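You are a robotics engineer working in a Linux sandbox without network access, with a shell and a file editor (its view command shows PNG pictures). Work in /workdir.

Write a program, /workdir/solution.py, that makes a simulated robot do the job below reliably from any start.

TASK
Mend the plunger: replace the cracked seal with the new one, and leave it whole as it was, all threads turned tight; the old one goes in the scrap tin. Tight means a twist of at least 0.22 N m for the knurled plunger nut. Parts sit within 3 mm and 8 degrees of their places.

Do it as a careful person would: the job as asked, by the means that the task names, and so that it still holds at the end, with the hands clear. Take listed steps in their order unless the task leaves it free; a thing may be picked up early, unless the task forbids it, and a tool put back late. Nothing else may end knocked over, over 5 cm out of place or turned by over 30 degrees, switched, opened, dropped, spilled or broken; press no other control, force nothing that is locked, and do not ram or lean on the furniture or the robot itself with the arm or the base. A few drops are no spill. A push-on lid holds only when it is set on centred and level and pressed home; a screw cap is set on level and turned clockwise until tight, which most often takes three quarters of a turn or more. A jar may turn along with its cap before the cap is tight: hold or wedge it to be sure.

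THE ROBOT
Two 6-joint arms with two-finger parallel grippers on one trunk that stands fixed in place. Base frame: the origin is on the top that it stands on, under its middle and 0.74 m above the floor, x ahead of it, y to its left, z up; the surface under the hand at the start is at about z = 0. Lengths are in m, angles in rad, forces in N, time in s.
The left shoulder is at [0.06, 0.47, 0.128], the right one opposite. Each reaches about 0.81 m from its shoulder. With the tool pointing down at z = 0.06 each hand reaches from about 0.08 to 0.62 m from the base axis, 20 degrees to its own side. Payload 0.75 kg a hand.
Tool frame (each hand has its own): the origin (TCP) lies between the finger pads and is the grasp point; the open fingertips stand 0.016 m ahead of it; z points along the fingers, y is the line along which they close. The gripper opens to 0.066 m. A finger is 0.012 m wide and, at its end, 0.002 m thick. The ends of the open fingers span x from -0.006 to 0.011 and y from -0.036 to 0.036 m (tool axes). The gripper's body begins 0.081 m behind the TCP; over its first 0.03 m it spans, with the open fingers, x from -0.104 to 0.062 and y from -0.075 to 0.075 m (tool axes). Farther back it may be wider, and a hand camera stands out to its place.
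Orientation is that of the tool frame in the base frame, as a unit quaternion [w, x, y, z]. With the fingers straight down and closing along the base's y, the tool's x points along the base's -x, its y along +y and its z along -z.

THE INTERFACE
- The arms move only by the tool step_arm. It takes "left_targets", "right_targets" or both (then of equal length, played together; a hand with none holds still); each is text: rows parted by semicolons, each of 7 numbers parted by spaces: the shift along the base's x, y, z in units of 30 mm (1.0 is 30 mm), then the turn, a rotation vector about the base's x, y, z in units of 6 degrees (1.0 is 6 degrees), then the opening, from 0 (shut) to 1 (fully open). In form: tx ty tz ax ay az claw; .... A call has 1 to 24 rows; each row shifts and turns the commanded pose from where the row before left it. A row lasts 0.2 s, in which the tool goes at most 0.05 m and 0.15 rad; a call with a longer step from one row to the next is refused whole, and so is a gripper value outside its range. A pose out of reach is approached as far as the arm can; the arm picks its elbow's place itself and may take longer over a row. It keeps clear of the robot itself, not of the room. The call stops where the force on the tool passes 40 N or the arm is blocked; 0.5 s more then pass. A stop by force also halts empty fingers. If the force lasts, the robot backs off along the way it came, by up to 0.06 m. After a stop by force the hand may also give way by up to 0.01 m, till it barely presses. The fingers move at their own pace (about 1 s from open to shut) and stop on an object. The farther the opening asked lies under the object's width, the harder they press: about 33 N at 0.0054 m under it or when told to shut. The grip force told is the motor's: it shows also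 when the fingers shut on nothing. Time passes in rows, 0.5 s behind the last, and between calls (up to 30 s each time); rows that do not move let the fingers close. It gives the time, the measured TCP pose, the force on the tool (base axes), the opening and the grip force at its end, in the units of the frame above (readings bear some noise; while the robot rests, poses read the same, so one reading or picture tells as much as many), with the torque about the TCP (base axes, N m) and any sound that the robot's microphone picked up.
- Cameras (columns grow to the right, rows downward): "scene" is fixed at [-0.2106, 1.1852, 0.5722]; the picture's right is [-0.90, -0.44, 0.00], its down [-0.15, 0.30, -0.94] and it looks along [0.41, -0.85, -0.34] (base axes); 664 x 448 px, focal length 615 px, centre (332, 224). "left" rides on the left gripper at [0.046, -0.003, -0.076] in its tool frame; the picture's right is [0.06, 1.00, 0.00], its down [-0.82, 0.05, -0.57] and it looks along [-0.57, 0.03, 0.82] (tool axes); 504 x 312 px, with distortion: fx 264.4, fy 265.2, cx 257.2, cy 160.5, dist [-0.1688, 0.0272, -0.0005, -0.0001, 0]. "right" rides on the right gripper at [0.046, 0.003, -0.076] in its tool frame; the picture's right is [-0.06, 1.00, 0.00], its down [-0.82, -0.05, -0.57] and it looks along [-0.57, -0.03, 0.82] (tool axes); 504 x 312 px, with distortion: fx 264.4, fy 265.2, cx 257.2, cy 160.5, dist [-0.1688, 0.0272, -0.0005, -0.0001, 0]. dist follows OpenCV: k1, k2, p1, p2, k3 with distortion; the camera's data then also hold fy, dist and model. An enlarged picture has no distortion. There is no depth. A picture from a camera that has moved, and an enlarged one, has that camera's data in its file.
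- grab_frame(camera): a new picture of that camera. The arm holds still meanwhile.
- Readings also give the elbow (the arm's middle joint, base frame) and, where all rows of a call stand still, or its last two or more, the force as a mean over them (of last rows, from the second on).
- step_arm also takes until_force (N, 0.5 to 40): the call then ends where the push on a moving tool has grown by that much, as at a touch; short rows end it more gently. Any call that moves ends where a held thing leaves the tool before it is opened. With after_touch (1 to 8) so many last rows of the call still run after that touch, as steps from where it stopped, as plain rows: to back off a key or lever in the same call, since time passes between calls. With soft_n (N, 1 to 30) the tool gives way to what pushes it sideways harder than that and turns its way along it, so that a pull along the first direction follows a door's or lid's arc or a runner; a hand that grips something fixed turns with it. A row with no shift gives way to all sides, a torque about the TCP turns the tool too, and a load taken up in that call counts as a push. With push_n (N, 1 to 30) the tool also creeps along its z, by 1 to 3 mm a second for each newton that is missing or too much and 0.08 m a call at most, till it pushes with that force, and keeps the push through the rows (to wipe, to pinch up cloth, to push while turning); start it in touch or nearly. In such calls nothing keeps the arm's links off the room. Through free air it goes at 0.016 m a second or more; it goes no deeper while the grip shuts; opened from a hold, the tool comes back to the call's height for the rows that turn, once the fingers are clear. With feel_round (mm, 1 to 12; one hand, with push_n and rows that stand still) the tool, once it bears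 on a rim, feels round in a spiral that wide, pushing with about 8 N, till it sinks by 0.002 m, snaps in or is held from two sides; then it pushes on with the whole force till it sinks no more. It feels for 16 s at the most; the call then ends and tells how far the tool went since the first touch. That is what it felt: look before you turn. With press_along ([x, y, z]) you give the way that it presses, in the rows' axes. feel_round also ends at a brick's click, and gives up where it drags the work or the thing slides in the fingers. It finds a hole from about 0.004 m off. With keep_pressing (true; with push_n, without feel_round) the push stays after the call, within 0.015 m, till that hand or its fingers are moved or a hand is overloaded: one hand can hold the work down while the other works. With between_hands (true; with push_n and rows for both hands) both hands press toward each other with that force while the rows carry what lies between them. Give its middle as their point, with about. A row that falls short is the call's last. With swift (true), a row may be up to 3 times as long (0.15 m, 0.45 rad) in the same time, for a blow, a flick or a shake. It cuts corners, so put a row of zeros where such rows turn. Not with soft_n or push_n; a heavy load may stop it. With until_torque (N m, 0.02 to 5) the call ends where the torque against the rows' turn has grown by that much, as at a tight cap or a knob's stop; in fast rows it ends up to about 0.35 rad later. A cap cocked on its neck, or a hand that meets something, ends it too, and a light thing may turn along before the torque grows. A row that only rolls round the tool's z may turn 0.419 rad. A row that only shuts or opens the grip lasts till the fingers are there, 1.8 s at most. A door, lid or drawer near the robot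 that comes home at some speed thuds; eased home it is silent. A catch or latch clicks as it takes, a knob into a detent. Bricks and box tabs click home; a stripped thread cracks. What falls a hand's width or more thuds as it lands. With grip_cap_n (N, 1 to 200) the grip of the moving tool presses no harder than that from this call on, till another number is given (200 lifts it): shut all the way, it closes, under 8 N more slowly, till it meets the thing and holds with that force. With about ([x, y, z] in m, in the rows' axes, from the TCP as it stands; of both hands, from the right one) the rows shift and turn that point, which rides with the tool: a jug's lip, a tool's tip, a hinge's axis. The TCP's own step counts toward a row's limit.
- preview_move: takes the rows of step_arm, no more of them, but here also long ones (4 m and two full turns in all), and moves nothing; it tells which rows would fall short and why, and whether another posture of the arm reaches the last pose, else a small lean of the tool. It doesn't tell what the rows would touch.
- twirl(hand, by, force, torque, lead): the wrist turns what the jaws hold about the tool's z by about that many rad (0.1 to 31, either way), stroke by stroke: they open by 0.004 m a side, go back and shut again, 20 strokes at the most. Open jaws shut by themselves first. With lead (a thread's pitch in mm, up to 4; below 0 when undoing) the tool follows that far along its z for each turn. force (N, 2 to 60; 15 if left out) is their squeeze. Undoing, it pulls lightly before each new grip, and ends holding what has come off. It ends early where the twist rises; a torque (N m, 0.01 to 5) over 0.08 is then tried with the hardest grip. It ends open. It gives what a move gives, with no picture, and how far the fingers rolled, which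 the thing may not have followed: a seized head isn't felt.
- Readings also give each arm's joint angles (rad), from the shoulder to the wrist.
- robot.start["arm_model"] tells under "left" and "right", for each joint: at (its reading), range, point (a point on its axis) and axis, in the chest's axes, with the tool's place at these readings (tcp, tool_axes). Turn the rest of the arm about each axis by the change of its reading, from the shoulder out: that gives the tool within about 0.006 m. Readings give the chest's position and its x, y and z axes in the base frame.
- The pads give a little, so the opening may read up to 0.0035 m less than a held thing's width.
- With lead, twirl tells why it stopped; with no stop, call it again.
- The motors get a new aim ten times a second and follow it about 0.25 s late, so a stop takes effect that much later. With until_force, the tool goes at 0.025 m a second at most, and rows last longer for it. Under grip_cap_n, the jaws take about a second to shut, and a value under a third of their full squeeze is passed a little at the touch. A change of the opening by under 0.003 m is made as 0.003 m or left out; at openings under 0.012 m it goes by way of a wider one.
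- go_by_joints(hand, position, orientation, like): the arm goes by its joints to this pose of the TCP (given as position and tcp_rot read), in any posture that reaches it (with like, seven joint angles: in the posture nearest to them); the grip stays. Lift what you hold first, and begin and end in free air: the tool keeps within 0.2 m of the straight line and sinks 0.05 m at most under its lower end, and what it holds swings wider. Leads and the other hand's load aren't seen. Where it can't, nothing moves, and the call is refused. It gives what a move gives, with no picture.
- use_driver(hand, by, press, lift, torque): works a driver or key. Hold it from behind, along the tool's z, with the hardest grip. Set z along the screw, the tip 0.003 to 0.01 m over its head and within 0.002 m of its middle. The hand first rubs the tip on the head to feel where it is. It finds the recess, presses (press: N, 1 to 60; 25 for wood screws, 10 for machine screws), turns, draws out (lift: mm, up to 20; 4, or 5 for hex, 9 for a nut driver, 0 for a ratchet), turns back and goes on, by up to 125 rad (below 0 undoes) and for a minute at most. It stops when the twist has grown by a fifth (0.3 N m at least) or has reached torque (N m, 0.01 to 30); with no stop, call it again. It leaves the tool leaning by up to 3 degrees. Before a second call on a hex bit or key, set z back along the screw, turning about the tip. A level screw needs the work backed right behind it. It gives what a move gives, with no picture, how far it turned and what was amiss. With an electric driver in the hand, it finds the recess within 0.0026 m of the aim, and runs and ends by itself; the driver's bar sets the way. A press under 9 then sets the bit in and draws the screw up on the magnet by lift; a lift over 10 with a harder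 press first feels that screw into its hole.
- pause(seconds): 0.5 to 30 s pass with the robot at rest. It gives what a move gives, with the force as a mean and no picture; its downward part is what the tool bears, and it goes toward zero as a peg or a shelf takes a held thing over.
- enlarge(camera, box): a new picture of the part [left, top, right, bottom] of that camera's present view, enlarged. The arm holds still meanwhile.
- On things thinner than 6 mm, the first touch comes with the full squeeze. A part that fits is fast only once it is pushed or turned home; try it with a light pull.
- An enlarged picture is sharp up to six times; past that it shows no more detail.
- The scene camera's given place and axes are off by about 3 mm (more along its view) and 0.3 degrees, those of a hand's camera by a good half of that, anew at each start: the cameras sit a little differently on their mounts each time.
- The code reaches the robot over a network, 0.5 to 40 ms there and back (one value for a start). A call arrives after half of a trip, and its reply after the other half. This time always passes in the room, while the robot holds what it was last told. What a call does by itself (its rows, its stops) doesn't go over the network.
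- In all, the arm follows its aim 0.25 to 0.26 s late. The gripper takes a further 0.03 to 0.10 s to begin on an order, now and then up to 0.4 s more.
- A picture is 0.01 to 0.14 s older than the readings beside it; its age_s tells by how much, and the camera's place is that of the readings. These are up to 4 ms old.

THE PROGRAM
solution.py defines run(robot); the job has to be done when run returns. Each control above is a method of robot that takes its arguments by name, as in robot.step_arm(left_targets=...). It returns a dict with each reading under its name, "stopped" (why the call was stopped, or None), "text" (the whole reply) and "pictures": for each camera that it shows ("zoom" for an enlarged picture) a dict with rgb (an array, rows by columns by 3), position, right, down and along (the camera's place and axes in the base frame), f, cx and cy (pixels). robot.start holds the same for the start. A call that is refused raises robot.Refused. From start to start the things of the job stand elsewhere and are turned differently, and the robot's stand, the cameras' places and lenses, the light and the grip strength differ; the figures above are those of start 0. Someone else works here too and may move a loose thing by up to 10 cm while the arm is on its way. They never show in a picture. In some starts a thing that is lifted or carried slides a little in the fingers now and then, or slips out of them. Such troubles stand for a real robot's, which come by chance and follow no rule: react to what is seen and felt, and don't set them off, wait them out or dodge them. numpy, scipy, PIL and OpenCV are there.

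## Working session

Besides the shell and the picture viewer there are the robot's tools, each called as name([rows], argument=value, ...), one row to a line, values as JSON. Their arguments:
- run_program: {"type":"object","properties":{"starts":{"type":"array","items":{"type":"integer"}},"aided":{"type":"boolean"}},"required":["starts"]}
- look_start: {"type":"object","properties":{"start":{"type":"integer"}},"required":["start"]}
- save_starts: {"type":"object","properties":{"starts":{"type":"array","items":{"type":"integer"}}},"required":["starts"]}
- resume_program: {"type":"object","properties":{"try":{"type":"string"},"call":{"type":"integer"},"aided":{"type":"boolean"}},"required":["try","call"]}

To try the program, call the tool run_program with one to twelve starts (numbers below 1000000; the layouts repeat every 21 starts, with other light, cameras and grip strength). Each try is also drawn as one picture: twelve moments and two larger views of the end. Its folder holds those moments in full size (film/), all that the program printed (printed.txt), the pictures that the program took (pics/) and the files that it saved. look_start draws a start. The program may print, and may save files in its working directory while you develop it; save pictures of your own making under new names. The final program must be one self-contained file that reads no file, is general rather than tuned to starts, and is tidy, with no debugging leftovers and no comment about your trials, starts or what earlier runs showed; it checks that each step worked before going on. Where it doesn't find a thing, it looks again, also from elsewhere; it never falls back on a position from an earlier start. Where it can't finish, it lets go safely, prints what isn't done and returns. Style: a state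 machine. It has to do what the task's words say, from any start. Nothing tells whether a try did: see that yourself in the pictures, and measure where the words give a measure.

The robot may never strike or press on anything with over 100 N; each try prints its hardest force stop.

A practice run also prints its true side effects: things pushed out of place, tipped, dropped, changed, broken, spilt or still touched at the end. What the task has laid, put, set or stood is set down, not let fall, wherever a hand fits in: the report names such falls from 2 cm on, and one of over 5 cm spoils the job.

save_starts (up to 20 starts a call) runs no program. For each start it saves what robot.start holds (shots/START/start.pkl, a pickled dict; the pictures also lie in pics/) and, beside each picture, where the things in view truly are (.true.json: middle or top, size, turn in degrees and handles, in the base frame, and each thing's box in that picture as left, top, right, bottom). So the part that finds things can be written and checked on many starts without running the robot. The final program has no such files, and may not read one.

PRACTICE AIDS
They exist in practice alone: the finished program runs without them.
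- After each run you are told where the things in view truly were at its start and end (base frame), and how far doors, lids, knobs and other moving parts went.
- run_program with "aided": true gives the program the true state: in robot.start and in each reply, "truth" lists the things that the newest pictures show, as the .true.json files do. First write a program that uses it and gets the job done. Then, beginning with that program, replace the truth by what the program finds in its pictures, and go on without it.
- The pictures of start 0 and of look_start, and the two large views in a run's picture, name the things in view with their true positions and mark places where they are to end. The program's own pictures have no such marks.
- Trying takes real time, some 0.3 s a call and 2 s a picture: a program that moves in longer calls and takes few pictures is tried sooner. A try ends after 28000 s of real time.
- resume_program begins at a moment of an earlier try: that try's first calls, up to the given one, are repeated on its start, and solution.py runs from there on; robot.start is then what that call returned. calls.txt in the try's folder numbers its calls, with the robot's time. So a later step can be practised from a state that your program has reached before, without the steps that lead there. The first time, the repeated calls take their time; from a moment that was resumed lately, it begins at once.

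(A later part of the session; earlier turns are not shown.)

```bash
cd /workdir; ls; ls dev runs; cat dev/geo.py dev/vis.py
```

```text
dev
pics
runs
shots
solution.py
start0
dev:
arm.py
dv.py
exp1.py
exp2.py
exp3.py
exp4.py
exp5.py
exp6.py
geo.py
vis.py
x.py

runs:
003_start12
004_start12
005_start13
006_start13
007_start12
008_start12
009_start12
import cv2
import numpy as np
from scipy.spatial.transform import Rotation

MM = 0.001
DEG = np.pi / 180
UP = np.array([0.0, 0.0, 1.0])


# ---------------------------------------------------------------- frames

def rot(vector):
    return cv2.Rodrigues(np.asarray(vector, float))[0]


def rotvec(matrix):
    return Rotation.from_matrix(matrix).as_rotvec()


def frame(position=(0, 0, 0), rotation=np.eye(3)):
    pose = np.eye(4)
    pose[:3, :3] = rotation
    pose[:3, 3] = position
    return pose


def inv(pose):
    return frame(-pose[:3, :3].T @ pose[:3, 3], pose[:3, :3].T)


def apply(pose, points):
    return np.asarray(points, float) @ pose[:3, :3].T + pose[:3, 3]


def unit(vector):
    vector = np.asarray(vector, float)
    return vector / (np.linalg.norm(vector, axis=-1, keepdims=True) + 1e-12)


def swing(start, end):
    """The shortest rotation that takes one direction to another."""
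    axis = np.cross(unit(start), unit(end))
    return rot(unit(axis) * np.arctan2(np.linalg.norm(axis), unit(start) @ unit(end)))


def angle(first, second):
    return float(np.arccos(np.clip(unit(first) @ unit(second), -1, 1)))


def fingers_down(yaw=0.0):
    return rot(UP * yaw) @ np.diag([-1.0, 1.0, -1.0])
# ---------------------------------------------------------------- shapes

class Shape:
    """Edges and solids of a thing in its own frame (given in mm; z up from its foot)."""

    def __init__(self, rings=(), circles=(), sides=(), lines=()):
        self.rings = np.array(rings, float).reshape(-1, 4) * MM
        self.circles = np.array(circles, float).reshape(-1, 2) * MM
        self.sides = np.array(sides, float).reshape(-1, 3) * MM
        self.lines = np.array(lines, float).reshape(-1, 2, 3) * MM

    def plus(self, other, height):
        both = Shape()
        both.rings = np.vstack([self.rings, other.rings + [0, 0, height, height]])
        both.circles = np.vstack([self.circles, other.circles + [0, height]])
        both.sides = np.vstack([self.sides, other.sides + [0, height, height]])
        both.lines = np.vstack([self.lines, other.lines + [0, 0, height]])
        return both

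    def edges(self, eye):
        """Points on the edges, their tangents and the number of the edge that each lies on."""
        points, tangents = [], []
        for radius, z in self.circles:
            a = np.linspace(0, 2 * np.pi, int(16 + radius * 2000), endpoint=False)
            points.append(np.c_[radius * np.cos(a), radius * np.sin(a), np.full(len(a), z)])
            tangents.append(np.c_[-np.sin(a), np.cos(a), 0 * a])
        lines = list(self.lines)
        reach, bearing = np.hypot(eye[0], eye[1]), np.arctan2(eye[1], eye[0])
        for radius, low, high in self.sides:
            if reach > radius * 1.15:
                for a in bearing + np.array([-1, 1]) * np.arccos(radius / reach):
                    x, y = radius * np.cos(a), radius * np.sin(a)
                    lines.append(np.array([[x, y, low], [x, y, high]]))
        for start, end in lines:
            count = int(np.clip(np.linalg.norm(end - start) / 0.0025, 3, 40))
            points.append(start + np.outer((np.arange(count) + 0.5) / count, end - start))
            tangents.append(np.tile(unit(end - start), (count, 1)))
        numbers = np.repeat(np.arange(len(points)), [len(p) for p in points])
        return np.vstack(points), np.vstack(tangents), numbers

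    def hides(self, points, eye, grow=-0.4 * MM):
        """Which points lie behind the solids (rings: inner and outer radius, foot, top)."""
        ray = eye - points
        rise = np.where(np.abs(ray[:, 2]) < 1e-9, 1e-9, ray[:, 2])
        a = (ray[:, :2] ** 2).sum(1) + 1e-12
        b = (ray[:, :2] * points[:, :2]).sum(1)
        c = (points[:, :2] ** 2).sum(1)
        hidden = np.zeros(len(points), bool)
        for inner, outer, low, high in self.rings:
            ends = np.stack([low - grow - points[:, 2], high + grow - points[:, 2]]) / rise
            t0, t1 = np.maximum(ends.min(0), 0), np.minimum(ends.max(0), 1)
            nearest = np.clip(-b / a, t0, np.maximum(t0, t1))
            least, first, last = (a * t * t + 2 * b * t + c for t in (nearest, t0, t1))
            hidden |= ((t1 > t0) & (least < (outer + grow) ** 2)
                       & (np.maximum(first, last) > max(inner - grow, 0) ** 2 * (inner > 0)))
        return hidden


def square(half, z, gap):
    ends = half - gap
    return ([[(-ends, s, z), (ends, s, z)] for s in (-half, half)]
            + [[(s, -ends, z), (s, ends, z)] for s in (-half, half)])


STAND = Shape(rings=[(0, 23, 16, 34), (0, 16, 34, 48), (0, 22, 48, 56), (0, 7.5, 56, 129)],
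              circles=[(22, 56), (22, 48), (7, 129)], sides=[(23, 17, 32), (7.5, 58, 127)],
              lines=square(70, 13.5, 6))
SEAL = Shape(rings=[(8.5, 24.5, 0, 4), (22.5, 25.5, 3, 16)],
             circles=[(25.5, 15.7), (22.7, 15.7), (8.5, 4)], sides=[(25.5, 4, 15)])
SPACER = Shape(rings=[(8.5, 20, 0, 26)], circles=[(20, 25.7), (20, 0.3), (8.5, 26)], sides=[(20, 1, 25)])
FOLLOWER = Shape(rings=[(8.5, 20, 0, 10), (8.5, 14, 10, 25)],
                 circles=[(20, 9.7), (20, 0.3), (14, 24.7), (8.5, 25)], sides=[(14, 11, 24), (20, 1, 9)])
NUT = Shape(rings=[(8, 17, 0, 16)], circles=[(17, 15.5), (17, 0.5), (8, 14.5)], sides=[(17, 1, 15)])


def finger_edges(gap):
    lines = []
    for side in (-1, 1):
        y = side * gap / 2 / MM
        lines += [[(8.2, y, 15.5), (-0.6, y, 15.5)], [(-1.5, y, 14), (-7.1, y, -16.5)],
                  [(9, y + side * 3, 14), (13, y + side * 13, -8.5)]]
    return Shape(lines=lines)


def finger_hull(gap, side):
    corners = np.array([(9, 0, 15.5), (-1.5, 0, 15.5), (9, 2.5, 15.5), (-1.5, 2.5, 15.5),
                        (-14, 0, -55), (18, 0, -55), (-14, 60, -55), (18, 32, -41), (18, 60, -55)]) * MM
    return (corners + [0, gap / 2, 0]) * [1, side, 1]


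# ---------------------------------------------------------------- pictures

class View:
    """One picture with its lens, and a mask of the pixels that show the room."""

    def __init__(self, picture):
        self.rgb = np.asarray(picture["rgb"])
        self.height, self.width = self.rgb.shape[:2]
        self.focal = np.array([picture["f"], picture.get("fy", picture["f"])], float)
        self.centre = np.array([picture["cx"], picture["cy"]], float) - 0.5
        self.dist = np.array(picture.get("dist", np.zeros(5)), float)
        across, along = unit(picture["right"]), unit(picture["along"])
        down = unit(np.cross(along, across))
        self.pose = frame(picture["position"], np.stack([np.cross(down, along), down, along], 1))
        self.smooth = cv2.GaussianBlur(self.rgb.astype(np.float32), (0, 0), 0.8)
        mix = np.array([[1 / 3, 1 / 3, 1 / 3], [1, -1, 0], [0.5, 0.5, -1]], np.float32)
        self.tones = (np.sqrt(self.smooth + 6) * 20) @ mix.T
        self.free = np.ones((self.height, self.width), np.uint8)

    def pixels(self, points):
        """Pixels of points in the camera's frame."""
        depth = np.maximum(points[..., 2], 1e-3)
        x, y = points[..., 0] / depth, points[..., 1] / depth
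        k1, k2, p1, p2, k3 = self.dist
        rr = np.minimum(x * x + y * y, 4.0)
        radial = 1 + rr * (k1 + rr * (k2 + rr * k3))
        bent = np.stack([x * radial + 2 * p1 * x * y + p2 * (rr + 2 * x * x),
                         y * radial + 2 * p2 * x * y + p1 * (rr + 2 * y * y)], -1)
        return bent * self.focal + self.centre

    def sample(self, image, pixels):
        pixels = np.clip(pixels, -1e4, 1e4).astype(np.float32)
        flat = pixels if pixels.ndim == 3 else pixels[None]
        found = cv2.remap(image, flat, None, cv2.INTER_LINEAR, borderMode=cv2.BORDER_REPLICATE)
        return found if pixels.ndim == 3 else found[0]

    def shows(self, pixels, margin=2):
        u, v = np.rint(np.clip(pixels, -1e4, 1e4)).astype(int).T if pixels.ndim == 2 else \
            np.moveaxis(np.rint(np.clip(pixels, -1e4, 1e4)).astype(int), -1, 0)
        inside = (u >= margin) & (u < self.width - margin) & (v >= margin) & (v < self.height - margin)
        return inside & (self.free[np.clip(v, 0, self.height - 1), np.clip(u, 0, self.width - 1)] > 0)

    def cover(self, corners, margin):
        """Masks the convex body with these corners (camera's frame)."""
        steps = np.linspace(0, 1, 6)[:, None, None, None]
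        points = (corners[:, None] * steps + corners[None] * (1 - steps)).reshape(-1, 3)
        hull = cv2.convexHull(np.clip(self.pixels(points), -3000, 3000).astype(np.int32))
        cv2.fillConvexPoly(self.free, hull, 0)
        cv2.polylines(self.free, [hull], True, 0, int(2 * margin + 1))


class Fit:
    """A shape's pose in the camera's frame, fitted to the picture's edges.

    The pose given is the prior; spread holds its standard deviations: shifts along and
    turns about the shape's own axes, the turns being taken about the pivot.
    """

    def __init__(self, view, shape, pose, spread, reach, pivot=(0, 0, 0), screens=()):
        self.view, self.shape, self.screens = view, shape, screens
        self.prior, self.pivot = pose, np.asarray(pivot, float)
        self.spread = np.asarray(spread, float)
        self.change = np.zeros(6)
        fine = 1.5 + 0.002 * view.focal[0]
        for width in np.geomspace(max(reach, fine), fine, 5):
            self.step(width)
        self.pose = self.moved(self.change)

    def moved(self, change):
        turn = rot(change[3:])
        return self.prior @ frame(change[:3] + self.pivot - turn @ self.pivot, turn)

    def step(self, width):
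        view, pose = self.view, self.moved(self.change)
        points, pixels, normals, numbers = outline(view, self.shape, pose, self.screens)
        self.count, self.support, self.doubt = len(points), 0.0, self.spread
        if len(points) < 8:
            return
        offsets, strength = edge_peaks(view, pixels, normals, width * 1.6)
        rows, start = np.arange(len(points)), self.change.copy()

        def across(change):
            return ((view.pixels(apply(self.moved(change), points)) - pixels) * normals).sum(1)

        slopes = np.stack([across(start + e * 1e-5) for e in np.eye(6)], 1) / 1e-5 * self.spread
        for sigma in width * np.array([0.8, 0.6, 0.45, 0.35]):
            gaps = offsets - (slopes @ ((self.change - start) / self.spread))[:, None]
            likely = strength * np.exp(-0.5 * (gaps / sigma) ** 2)
            best = likely.argmax(1)
            weight = likely[rows, best] / (likely.sum(1) + 0.15) / (2.5 * sigma) ** 2
            normal = (slopes.T * weight) @ slopes + np.eye(6)
            pull = slopes.T @ (weight * gaps[rows, best]) - self.change / self.spread
            self.change = self.change + np.linalg.solve(normal, pull) * self.spread
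        self.found = (np.abs(gaps[rows, best]) < 2 * sigma) & (strength[rows, best] > 0.15)
        self.support = float(self.found.mean())
        self.doubt = np.sqrt(np.diag(np.linalg.inv(normal))) * self.spread
        self.marks = pixels, normals, gaps[rows, best], numbers


def outline(view, shape, pose, screens=()):
    """The visible edge points of a shape at a pose, with their pixels and normals."""
    eye = inv(pose)[:3, 3]
    points, tangents, numbers = shape.edges(eye)
    placed = apply(pose, points)
    pixels = view.pixels(placed)
    keep = view.shows(pixels) & (placed[:, 2] > 0.01) & ~shape.hides(points, eye)
    for screen, screen_pose in screens:
        back = inv(screen_pose)
        keep &= ~screen.hides(apply(back, placed), back[:3, 3], 1.0 * MM)
    ahead = unit(view.pixels(apply(pose, points[keep] + tangents[keep] * 1e-4)) - pixels[keep])
    return points[keep], pixels[keep], ahead[:, ::-1] * [1, -1], numbers[keep]


def edge_peaks(view, pixels, normals, reach):
    """Along each normal: where the colour changes most (to a part of a pixel) and how much (0 to 1)."""
    steps = np.arange(-int(reach) - 3, int(reach) + 4.0)
    grid = pixels[:, None] + steps[None, :, None] * normals[:, None]
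    aside = (normals[:, ::-1] * [1, -1])[:, None] * 1.5
    profile = sum(view.sample(view.tones, grid + k * aside) for k in (-1, 0, 1)) / 3
    change = np.linalg.norm(profile[:, 2:] - profile[:, :-2], axis=2)
    before, here, after = change[:, :-2], change[:, 1:-1], change[:, 2:]
    peak = (here >= before) & (here > after) & view.shows(grid[:, 2:-2], 1)
    nudge = np.clip(0.5 * (before - after) / np.minimum(before - 2 * here + after, -1e-6), -0.5, 0.5)
    return steps[2:-2] + nudge, peak * here ** 2 / (here ** 2 + 14.0 ** 2)


def slide(view, shape, pose, reach, screens=()):
    """Turns a pose about the camera so that its edges lie best on the picture's, within reach pixels."""
    _, pixels, normals, _ = outline(view, shape, pose, screens)
    if len(pixels) < 8:
        return pose
    span = np.arange(-reach, reach + 1.0, max(1.0, reach / 20))
    shifts = np.stack(np.meshgrid(span, span), -1).reshape(-1, 2)
    spots = pixels[None] + shifts[:, None]
    change = np.linalg.norm(view.sample(view.tones, spots + 1.5 * normals)
                            - view.sample(view.tones, spots - 1.5 * normals), axis=2)
    score = (change ** 2 / (change ** 2 + 20.0 ** 2) * view.shows(spots)).mean(1)
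    middle = np.median(pixels, axis=0)
    before, after = (np.r_[(middle + s - view.centre) / view.focal, 1] for s in (0, shifts[score.argmax()]))
    return frame(rotation=swing(before, after)) @ pose
```

```bash
cd /workdir; cat dev/arm.py dev/x.py; cat dev/exp6.py; cat dev/dv.py; cat /tmp/show.py
```

```text
# ---------------------------------------------------------------- one arm

class Arm:
    """Moves one arm by its readings, and leads each joint across the dead band of its friction."""

    JOINTS = [0, 1, 3, 4, 5, 6]
    SLACK = np.array([0.8, 1.5, 1.5, 1.5, 1.5, 4.0]) * 0.001

    def __init__(self, robot, name):
        self.robot, self.name = robot, name
        start, model = robot.start, robot.start["arm_model"][name]
        chest = frame(start["chest position"], np.array(start["chest axes"]).T)
        self.home = np.array(model["at"])[self.JOINTS]
        self.limits = np.array(model["range"])[self.JOINTS]
        self.axes = unit(np.array(model["axis"])[self.JOINTS] @ chest[:3, :3].T)
        self.points = apply(chest, np.array(model["point"])[self.JOINTS])
        tool = Rotation.from_matrix(np.array(model["tool_axes"]).T).as_matrix()
        self.home_pose = chest @ frame(model["tcp"], tool)
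        self.note(start)
        self.trim = np.zeros(6)
        self.aim = self.q + self.sag(self.q)
        self.opening = 1.0

    def note(self, reply):
        self.reply = reply
        self.q = np.array(reply[self.name + "_joint angles"])[self.JOINTS]
        self.pose = frame(reply[self.name + "_position"], self.forward(self.q)[0][:3, :3])
        self.gap = reply[self.name + "_finger_gap"]

    def forward(self, q):
        """The tool's pose and the Jacobian at these joint angles."""
        pose, axes, points = np.eye(4), [], []
        for axis, point, change in zip(self.axes, self.points, q - self.home):
            axes.append(pose[:3, :3] @ axis)
            points.append(apply(pose, point))
            turn = rot(axis * change)
            pose = pose @ frame(point - turn @ point, turn)
        pose = pose @ self.home_pose
        return pose, np.hstack([np.cross(axes, pose[:3, 3] - np.array(points)), axes]).T

    def solve(self, pose, q):
        """The joint angles near q for a pose."""
        for _ in range(30):
            now, jacobian = self.forward(q)
            miss = np.r_[pose[:3, 3] - now[:3, 3], rotvec(pose[:3, :3] @ now[:3, :3].T)]
            if np.abs(miss).max() < 1e-6:
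                break
            step = np.linalg.solve(jacobian.T @ jacobian + 1e-5 * np.eye(6), jacobian.T @ miss)
            q = np.clip(q + step / max(1, np.abs(step).max() / 0.3), *self.limits.T)
        return q

    def reach(self, position):
        return float(np.linalg.norm(np.asarray(position)[:2] - self.points[0, :2]))

    def sag(self, q):
        """How far the aim lies from a joint that friction does not hold either way."""
        return np.array([0, -51 * self.reach(self.forward(q)[0][:3, 3]), -8, 0, 0, 0]) * 0.001 + self.trim

    def band(self):
        """Half the dead band of each joint; the shoulder's grows with the reach."""
        return np.array([2.2, 38 * self.reach(self.pose[:3, 3]), 6, 4, 4.5, 3]) * 0.001

    def lead(self):
        return self.aim - self.q - self.sag(self.q)

    def send(self, aims, turn_most=0.145, **options):
        """Plays joint aims as rows."""
        rows, before = [], self.forward(self.aim)[0]
        for aim in aims:
            after = self.forward(aim)[0]
            shift, turn = after[:3, 3] - before[:3, 3], rotvec(after[:3, :3] @ before[:3, :3].T)
            count = int(max(np.linalg.norm(shift) / 0.048, np.linalg.norm(turn) / turn_most)) + 1
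            row = np.r_[shift / 0.03 / count, turn / (6 * DEG) / count, self.opening]
            rows += [" ".join(f"{value:.5f}" for value in row)] * count
            before = after
        for first in range(0, len(rows), 24):
            text = ";".join(rows[first:first + 24])
            self.note(self.robot.step_arm(**{self.name + "_targets": text}, **options))
            if self.reply["stopped"]:
                break
        self.aim = self.q + self.sag(self.q) if self.reply["stopped"] else np.array(aims[-1])
        return self.reply

    def follow(self, path, free=True, **options):
        """Drives the joints along a path. In free air, a lag beyond the dead band trims the aims."""
        band = self.band()
        resting, aims = self.q, []
        lead = np.clip(self.lead(), -band, band)
        for q in path:
            driven = np.abs(q - resting) > self.SLACK
            lead = np.where(driven, np.sign(q - resting) * band, lead)
            resting = np.where(driven, q, resting)
            aims.append(resting + lead + self.sag(q))
        was = self.q
        self.send(aims, **options)
        if free and not self.reply["stopped"]:
            lag = self.lead()
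            excess = np.where(np.abs(self.q - was) > 0.01, lag - lead, lag - np.clip(lag, -band, band))
            self.trim = np.clip(self.trim + excess, -0.06, 0.06)
        return self.reply

    def line(self, goal, pace):
        """Joint angles along the straight way to a pose as the arm reads it, pace m apart."""
        start = self.pose
        shift, turn = goal[:3, 3] - start[:3, 3], rotvec(goal[:3, :3] @ start[:3, :3].T)
        count = int(max(np.linalg.norm(shift) / pace, np.linalg.norm(turn) / 0.12)) + 1
        origin, path = self.forward(self.q)[0][:3, 3], [self.q]
        for part in np.arange(1, count + 1) / count:
            path.append(self.solve(frame(origin + shift * part, rot(turn * part) @ start[:3, :3]), path[-1]))
        return path[1:]

    def move(self, goal, pace=0.035, **options):
        return self.follow(self.line(goal, pace), **options)

    def miss(self, goal):
        return np.r_[goal[:3, 3] - self.pose[:3, 3], rotvec(goal[:3, :3] @ self.pose[:3, :3].T)]

    def settle(self, goal, across=0.7 * MM, height=1.2 * MM, tries=7):
        """Trims the pose in free air, mostly with the light joints, till it is that near the goal."""
        for attempt in range(tries + 1):
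            miss = self.miss(goal)
            level = np.linalg.norm(miss[3:]) < 1.0 * DEG
            if np.hypot(*miss[:2]) < across and abs(miss[2]) < height and level:
                return True
            if attempt == tries:
                return False
            if np.linalg.norm(miss[:3]) > 6 * MM or not level:
                self.move(goal)
                continue
            ease = np.array([2, 10 if abs(miss[2]) > 0.8 * height else 0, 0, 10, 10, 10]) * 0.001
            scale = np.array([0.3 * MM, 0.3 * MM, 0.6 * MM, DEG, DEG, DEG])
            slopes = self.forward(self.q)[1] * ease / scale[:, None]
            self.follow([self.q + ease * np.linalg.solve(slopes.T @ slopes + np.eye(6), slopes.T @ (miss / scale))])

    def grip(self, gap, **options):
        self.opening = float(np.clip(gap / 0.066, 0, 1))
        return self.send([self.aim], **options)
import pickle
np.set_printoptions(precision=1,suppress=True,linewidth=200)
LOG=[];MOV=[]
def truth(r,name,k=0):
    T=[t for t in r['truth'] if t['name']==name and 'centre' in t]
    return T[k] if len(T)>k else None
def tell(r,*names):
    return ' '.join(f"{t['name'][-8:]}{t['centre']} y{t['yaw']} t{t['tilt']}" for t in r['truth'] if t['name'] in names and 'centre' in t)
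def extra(r): return [l for l in r['text'].split('\n') if not l.startswith(('left_','right','chest','time','left joints'))]
class Hand(Arm):
    def __init__(self,robot,hand):
        super().__init__(robot,hand)
        v=View(robot.start['pictures'][hand])
        self.mount=Fit(v,finger_edges(self.gap),inv(v.pose)@self.pose,[.003,.003,.003,.002,.002,.002],12).pose
        self.E=np.eye(3); self.dp=np.zeros(3)
    def send(self,aims,**k):
        was=self.q; r=super().send(aims,**k); MOV.append(dict(aim=self.aim,q=self.q,was=was,trim=self.trim,pose=self.pose,F=r[self.name+'_contact_force'],gap=self.gap,t=r['time_s'])); return r
    def true(self): return frame(self.pose[:3,3]+self.dp,self.E@self.pose[:3,:3])
    def read(self,T): return frame(T[:3,3]-self.dp,self.E.T@T[:3,:3])
    def look(self,tag,box=None):
        r=self.robot.enlarge(camera=self.name,box=box) if box else self.robot.grab_frame(camera=self.name)
        p=r['pictures']['zoom' if box else self.name]; self.last=r
        v=View(p)
        for sd in (-1,1): v.cover(apply(self.mount,finger_hull(self.gap,sd)),2*v.focal[0]/264)
        LOG.append(dict(tag=tag,pic=p,pose=self.pose,gap=self.gap,mount=self.mount,E=self.E,dp=self.dp,truth=r.get('truth')))
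        return v
    def sight(self,v,shape,W,reach=0):
        P=self.mount@inv(self.true())@W; k=v.focal[0]/264
        if reach: P=slide(v,shape,P,reach*k)
        f=Fit(v,shape,P,[.01,.01,.01,.06,.06,.06] if reach else [.003,.003,.003,.01,.01,.01],(8 if reach else 4)*k,pivot=(0,0,.1))
        if reach: f=Fit(v,shape,f.pose,[.01,.01,.01,.06,.06,.06],3*k,pivot=(0,0,.1))
        T=W@inv(f.pose)@self.mount
        self.E=T[:3,:3]@self.pose[:3,:3].T; self.dp=T[:3,3]-self.pose[:3,3]
        print('  sight dp',self.dp*1000,'E',rotvec(self.E)/DEG,round(f.support,2),f.count)
    def to(self,p,yaw=0,fine=True,pace=.03,**k):
        g=self.read(frame(p,fingers_down(yaw))); self.move(g,pace,**k); s=f'{self.miss(g)[:3]*1000}'
        if fine:
            t=self.reply['time_s']; ok=self.settle(g); s+=f' -> {self.miss(g)[:3]*1000} {self.miss(g)[3:]/DEG} {ok} {round((self.reply["time_s"]-t)/.75)}'
        print('  to',np.array(p)*1000,s,self.reply['stopped'] or '')
def scene(robot,tag,P,half=0.06):
    v=View(robot.start['pictures']['scene']); Q=apply(inv(v.pose),np.array([P])); u=v.pixels(Q)[0]; h=half/Q[0,2]*v.focal[0]
    r=robot.enlarge(camera='scene',box=[int(u[0]-h),int(u[1]-h),int(u[0]+h),int(u[1]+h)]); LOG.append(dict(tag=tag,pic=r['pictures']['zoom'],truth=r.get('truth'))); return r
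def stack(n):
    s=STAND
    for sh,z in [(SEAL,.056),(SPACER,.06),(SEAL,.086),(FOLLOWER,.09),(NUT,.115)][:n]: s=s.plus(sh,z)
    return s
BOX=[100,0,410,192]
def run(robot):
    try: main(robot)
    finally: pickle.dump(LOG,open('log.pkl','wb')); pickle.dump(MOV,open('mov.pkl','wb'))
import time
class Fake: pass
def main(robot):
    t0=time.time()
    print(robot.start.keys())
    F=Fake(); F.start=pickle.load(open('/workdir/shots/12/start.pkl','rb'))
    A=Hand(F,'left'); A.robot=robot
    r=robot.pause(seconds=0.5); A.note(r); A.aim=A.q+A.sag(A.q); A.opening=0
    A.E=rot(np.array([.4,-.1,-2.6])*DEG); A.dp=np.array([0,.0007,.001])
    S=np.array([.378,.128,0]); W=frame(S,rot(UP*-96*DEG))
    A.to(S+[-.05,0,.19],fine=False); A.look('nut held',BOX)
    def park(p,name):
        A.to([*p,.15],fine=False); A.to([*p,.04]); A.look(name+' low',BOX)
        A.to([*p,.0175-.003],fine=False,pace=.008,free=False); print(A.true()[:3,3]*1000,A.lead()*1000,A.reply['left_contact_force'])
        A.grip(.066); A.to([*p,.05],fine=False); A.look(name+' parked',BOX); print(tell(A.last,name))
        A.to([*p,.17],fine=False)
    park([.24,.17],'knurled plunger nut')
    for n,name,tip,w,p in [(4,'brass follower',.1045,.028,[.24,.09]),(3,'seal',.088,.051,[.18,.17]),(2,'brass spacer',.0745,.04,[.18,.09]),(1,'cracked seal',.058,.051,[.24,.01])]:
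        A.to(S+[-.05,0,.18],fine=False); A.sight(A.look(f'st{n}',BOX),stack(n),W,10)
        A.to(S+[-.003,0,.16]); A.sight(A.look(f'ab{n}',BOX),stack(n),W)
        A.to(S+[-.003,0,tip+.0155],pace=.015); A.sight(A.look(f'at{n}',BOX),stack(n),W)
        A.to(S+[-.003,0,tip+.0155]); A.grip(0); print(name,'gap',A.gap,A.true()[:3,3]*1000)
        A.look(f'grip{n}',BOX)
        A.to(S+[-.003,0,.17],fine=False,pace=.01,free=False); A.look(f'up{n}',BOX); print(tell(A.last,name,'plunger stand'))
        A.to([.27,S[1],.17],fine=False)
        foot={4:.091,3:.086,2:.06,1:.056}[n]
        A.to([*p,.15],fine=False); A.to([*p,.02+.0155+tip-foot]); A.look(name+' low',BOX)
        A.to([*p,.0155+tip-foot-.003],fine=False,pace=.008,free=False); print(A.true()[:3,3]*1000,A.lead()*1000,A.reply['left_contact_force'])
        A.grip(.066); A.to([*p,.055],fine=False); A.look(name+' parked',BOX); print(tell(A.last,name))
        A.to([*p,.17],fine=False)
    A.to(S+[-.05,0,.18],fine=False); A.sight(A.look('st0',BOX),stack(0),W,10)
    scene(robot,'rod',S+[0,0,.09],.05)
    A.to([.17,.1,.22],fine=False); A.look('all')
    print('real',time.time()-t0)
import numpy as np, cv2, json, pickle
from PIL import Image
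from scipy.spatial.transform import Rotation as Rot
np.set_printoptions(precision=2,suppress=True,linewidth=200)
def loadpic(base):
    d=json.load(open(base+'.json')); d['rgb']=np.array(Image.open(base+'.png').convert('RGB'))
    for k in ['position','right','down','along']: d[k]=np.array(d[k])
    return d
def proj(d,P):
    R=np.stack([d['right'],d['down'],d['along']],1)
    Q=(np.atleast_2d(P)-d['position'])@R
    return Q[:,:2]/Q[:,2:]*[d['f'],d.get('fy',d['f'])]+[d['cx'],d['cy']]
def mosaic(ims,cols,path,scale=1):
    h=max(i.shape[0] for i in ims);w=max(i.shape[1] for i in ims)
    rows=(len(ims)+cols-1)//cols
    W=np.zeros((h*rows,w*cols,3),np.uint8)
    for j,i in enumerate(ims): W[(j//cols)*h:(j//cols)*h+i.shape[0],(j%cols)*w:(j%cols)*w+i.shape[1]]=i
    if scale!=1: W=cv2.resize(W,None,fx=scale,fy=scale,interpolation=cv2.INTER_AREA if scale<1 else cv2.INTER_CUBIC)
    Image.fromarray(W).save(path)
def lib(*names):
    g={}
    for n in names: exec(compile(open(f'/workdir/dev/{n}.py').read(),f'/workdir/dev/{n}.py','exec'),g)
    return g
def draw(view,fits,K=2,gamma=0.7,crop=None):
    im=(255*(view.rgb/255.)**gamma).astype(np.uint8).copy()
    im[view.free==0]=im[view.free==0]//2+np.array([0,0,60],np.uint8)
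    im=cv2.resize(im,None,fx=K,fy=K,interpolation=cv2.INTER_CUBIC)
    for f in fits:
        if not hasattr(f,'marks'): continue
        for p,ok in zip(f.marks[0],f.found):
            q=(p+0.5)*K-0.5
            cv2.circle(im,(int(round(q[0]*16)),int(round(q[1]*16))),16,(0,255,0) if ok else (255,0,0),-1,cv2.LINE_AA,4)
    if crop: im=im[crop[1]*K:crop[3]*K,crop[0]*K:crop[2]*K]
    return im
def toolpose(r,h='left'):
    w=r[h+'_tcp_rot']; T=np.eye(4); T[:3,:3]=Rot.from_quat([*w[1:],w[0]]).as_matrix(); T[:3,3]=r[h+'_position']; return T
import sys,glob; sys.path.insert(0,'/workdir/dev')
from dv import *
d=sorted(glob.glob('/workdir/runs/*'))[-1] if sys.argv[1]=='-' else glob.glob(f'/workdir/runs/{sys.argv[1]}*')[0]
L=pickle.load(open(d+'/log.pkl','rb'))
print(' '.join(f"{i}:{l['tag']}" for i,l in enumerate(L)))
idx=[int(a) for a in sys.argv[3:]] or range(len(L))
ims=[]
for i in idx:
    im=L[i]['pic']['rgb'].copy()
    if im.shape[1]>520: im=cv2.resize(im,(464,313),interpolation=cv2.INTER_AREA)
    cv2.putText(im,f"{i} {L[i]['tag']}",(4,14),0,0.5,(255,255,0)); ims.append(im)
mosaic(ims,int(sys.argv[2]),'/tmp/a.png')
```

```bash
cd /workdir; python3 /tmp/show.py 009 4 0 1 2 3 4 5 6 7 8 9 10 11; cp /tmp/a.png /tmp/a1.png; python3 /tmp/show.py 009 4 12 13 14 15 16 17 18 19 20 21 22 23 >/dev/null; cp /tmp/a.png /tmp/a2.png; python3 /tmp/show.py 009 3 24 25 26 27 28 29 30 31 >/dev/null; tail -5 runs/009_start12/calls.txt | cut -c1-200; cat runs/009_start12/printed.txt | cut -c1-220
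```

```text
0:nut held 1:knurled plunger nut low 2:knurled plunger nut parked 3:st4 4:ab4 5:at4 6:grip4 7:up4 8:brass follower low 9:brass follower parked 10:st3 11:ab3 12:at3 13:grip3 14:up3 15:seal low 16:seal parked 17:st2 18:ab2 19:at2 20:grip2 21:up2 22:brass spacer low 23:brass spacer parked 24:st1 25:ab1 26:at1 27:grip1 28:up1 29:cracked seal low 30:cracked seal parked 31:st0
313 320.2 s step_arm
314 320.2 s enlarge
315 321.6 s step_arm
316 323.1 s step_arm
317 323.2 s enlarge
dict_keys(['stopped', 'text', 'time_s', 'left_position', 'left_tcp_rot', 'left_contact_force', 'left_wrist_torque', 'left_finger_gap', 'left_finger_force', 'left_joint angles', 'left_elbow', 'right_position', 'right_tcp_
  to [328. 128. 190.] [-1.7  2.2 -0.7] 
  to [240. 170. 150.] [ 0.6  0.1 -0.4] 
  to [240. 170.  40.] [ 0.4 -1.7 -0.6] -> [0.1 0.6 1.1] [ 0.7  0.1 -0.1] True 4 
  to [240.  170.   14.5] [-2.4  2.7 -4.5] 
[242.4 167.3  19. ] [ 2.2 22.9 14.2  1.5 -5.1 -1.5] [1.7, -0.8, 5.0]
  to [240. 170.  50.] [-0.2  1.6 -2.5] 
nger nut[0.242, 0.167, 0.008] y14.0 t0
  to [240. 170. 170.] [ 1.2 -0.4  1.2] 
  to [328. 128. 180.] [ 0.  -1.  -2.1] 
  sight dp [-0.3  0.1  2.6] E [ 0.4 -0.1 -3.3] 0.91 527
  to [375. 128. 160.] [-0.5  0.6 -0.4] -> [-0.3 -0.2  0.1] [-0.4 -0.6 -0.3] True 3 
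  sight dp [ 0.2 -0.1  1.7] E [ 0.4 -0.2 -3.4] 0.84 470
  to [375. 128. 120.] [-1.3 -0.6 -1.1] -> [-0.2 -0.2  0.5] [-0.1 -0.2 -0.3] True 1 
  sight dp [-0.1 -0.2  1. ] E [ 0.6 -0.1 -3.4] 0.81 420
  to [375. 128. 120.] [1.1 0.1 2.1] -> [ 0.2  0.  -0.2] [ 0.  -0.   0.3] True 1 
brass follower gap 0.0274 [375.4 127.8 121.2]
  to [375. 128. 170.] [ 0.4 -0.3  5.2] 
er stand[0.378, 0.128, 0.065] y-96.0 t0 follower[0.376, 0.129, 0.147] y-28.0 t0
  to [270. 128. 170.] [-0.8 -0.4  2.3] 
  to [240.  90. 150.] [ 1.4 -3.7 -0.3] 
  to [240.  90.  49.] [-1.7  2.3 -1.3] -> [-0.2 -0.6  0.6] [-0.9 -0.1  0.1] True 4 
  to [240.  90.  26.] [-1.   1.6 -4.7] 
[241.   88.4  30.7] [ -3.3  21.7  17.4   9.6 -18.1  -4.1] [2.1, -5.0, 16.9]
  to [240.  90.  55.] [ 0.6 -0.8  1.7] 
follower[0.243, 0.088, 0.013] y-28.0 t0
  to [240.  90. 170.] [-1.6 -1.4 -2.3] 
  to [328. 128. 180.] [ 0.  -0.6 -1.9] 
  sight dp [-0.7  0.3  2.9] E [ 0.4 -0.2 -3.3] 0.9 452
  to [375. 128. 160.] [ 1.1  1.7 -1.4] -> [-0.1 -0.4  0.3] [-0.8 -0.4 -0.2] True 2 
  sight dp [-0.1 -0.4  2.1] E [ 0.6 -0.1 -3.2] 0.86 376
  to [375.  128.  103.5] [ 0.9 -1.3  2.2] -> [ 0.1  0.1 -0.8] [0.7 0.3 0.3] True 3 
  sight dp [ 0.1 -0.5  1.1] E [ 0.7  0.  -3.4] 0.71 315
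  to [375.  128.  103.5] [-1.8  0.5  0.1] -> [-0.4  0.5 -0.1] [-0.2 -0.3 -0.2] True 3 
seal gap 0.0496 [374.8 127.8 103.6]
  to [375. 128. 170.] [ 1.  -0.6  3. ] 
er stand[0.378, 0.128, 0.065] y-96.0 t0 seal[0.367, 0.441, 0.017] y-112.0 t0 seal[0.377, 0.13, 0.157] y-92.0 t0
  to [270. 128. 170.] [-2.2 -0.3 -0.4] 
  to [180. 170. 150.] [ 0.   0.7 -0.5] 
  to [180.  170.   37.5] [ 2.4 -2.2 -3.5] -> [ 0.3 -0.5  0.2] [ 0.6  0.1 -0.7] True 5 
  to [180.  170.   14.5] [-1.6  1.4 -3.5] 
[181.6 168.6  18. ] [ 5.2 24.2  6.1 -5.6  1.5  1.2] [-1.3, 0.0, 12.9]
  to [180. 170.  55.] [-1.2 -0.9  0.7] 
seal[0.367, 0.441, 0.017] y-112.0 t0 seal[0.185, 0.169, 0.008] y-93.0 t0
  to [180. 170. 170.] [ 0.2  0.3 -0.9] 
  to [328. 128. 180.] [ 1.5  1.4 -3.5] 
  sight dp [-0.5  0.7  2.1] E [ 0.5 -0.1 -3.3] 0.91 442
  to [375. 128. 160.] [0.2 0.6 0.4] -> [0.2 0.6 0.4] [ 0.  -0.2 -0.1] True 0 
  sight dp [-0.   0.8  1.7] E [ 0.3 -0.2 -3.3] 0.83 403
  to [375. 128.  90.] [-1.5 -0.5 -0.7] -> [ 0.  -1.1  0.2] [-0.1  0.   0.3] False 7 
  sight dp [0.3 0.3 1.1] E [ 0.1  0.  -3.5] 0.82 297
  to [375. 128.  90.] [-1.2 -1.2  1.5] -> [ 0.4 -0.2 -0.8] [ 0.2 -0.1 -0.2] True 3 
brass spacer gap 0.0388 [373.1 128.4  91.1]
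  to [375. 128. 170.] [ 1.2 -0.9  4.5] 
er stand[0.378, 0.128, 0.065] y-96.0 t0 s spacer[0.379, 0.13, 0.148] y-98.0 t1
  to [270. 128. 170.] [-2.7 -1.1 -1.2] 
  to [180.  90. 150.] [ 1.5 -2.1  2.3] 
  to [180.  90.  50.] [ 1.3  1.2 -2.9] -> [ 0.1  0.5 -0.2] [ 0.1  0.2 -0.2] True 4 
  to [180.  90.  27.] [-0.3  2.  -4.3] 
[180.3  88.   31.3] [-1.7 25.4 11.1  5.6 -3.7 -5.7] [-0.2, -2.9, 2.9]
  to [180.  90.  55.] [-0.8  1.  -3.2] 
s spacer[0.185, 0.088, 0.013] y-98.0 t0
  to [180.  90. 170.] [-0.8  1.1  0.1] 
  to [328. 128. 180.] [ 0.7 -0.7 -1. ] 
  sight dp [-0.7  0.   2.5] E [ 0.5 -0.2 -3.5] 0.95 404
  to [375. 128. 160.] [ 1.2  0.3 -0.7] -> [ 0.4 -0.2 -0.4] [-0.2 -0.3  0.4] True 3 
  sight dp [-0.4 -0.6  2.2] E [ 0.5 -0.2 -3.3] 0.8 330
  to [375.  128.   73.5] [-0.1  0.2 -1.5] -> [ 0.1 -0.5 -0.4] [ 0.1  0.1 -0.2] True 5 
  sight dp [ 0.1 -0.9  0.8] E [ 0.7 -0.  -3.5] 0.76 232
  to [375.  128.   73.5] [ 0.1 -0.9 -0.2] -> [ 0.4  0.1 -0.8] [ 0.1 -0.2 -0. ] True 2 
cracked seal gap 0.0491 [374.9 127.   74.7]
  to [375. 128. 170.] [1.4 0.2 1. ] 
er stand[0.378, 0.128, 0.065] y-96.0 t0 ked seal[0.377, 0.13, 0.159] y-96.0 t0
  to [270. 128. 170.] [-0.6 -0.6 -2.4] 
  to [240.  10. 150.] [-0.1 -1.4  0.6] 
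  to [240.   10.   37.5] [-0.9  2.7 -0.2] -> [-0.1  0.2  1.2] [-0.3  0.1 -0. ] True 3 
  to [240.   10.   14.5] [ 0.3 -0.4 -3.5] 
[239.7  10.4  18. ] [ -2.4  26.5   5.4   5.4 -10.6  -1. ] [3.2, -6.4, 13.2]
  to [240.  10.  55.] [ 0.5 -2.2  1.9] 
ked seal[0.243, 0.012, 0.008] y-96.0 t0
  to [240.  10. 170.] [0.5 1.4 1.5] 
  to [328. 128. 180.] [ 2.4  1.8 -1.5] 
  sight dp [-1.   0.6  2.3] E [ 0.3 -0.3 -3.4] 0.96 330
Traceback (most recent call last):
  File "solution.py", line 467, in run
    try: main(robot)
         ~~~~^^^^^^^
  File "solution.py", line 500, in main
    scene(robot,'rod',S+[0,0,.09],.05)
    ~~~~~^^^^^^^^^^^^^^^^^^^^^^^^^^^^^
  File "solution.py", line 459, in scene
    v=View(robot.start['pictures']['scene']); Q=apply(inv(v.pose),np.array([P])); u=v.pixels(Q)[0]; h=half/Q[0,2]*v.focal[0]
           ~~~~~~~~~~~~~~~~~~~~~~~^^^^^^^^^
KeyError: 'scene'
```

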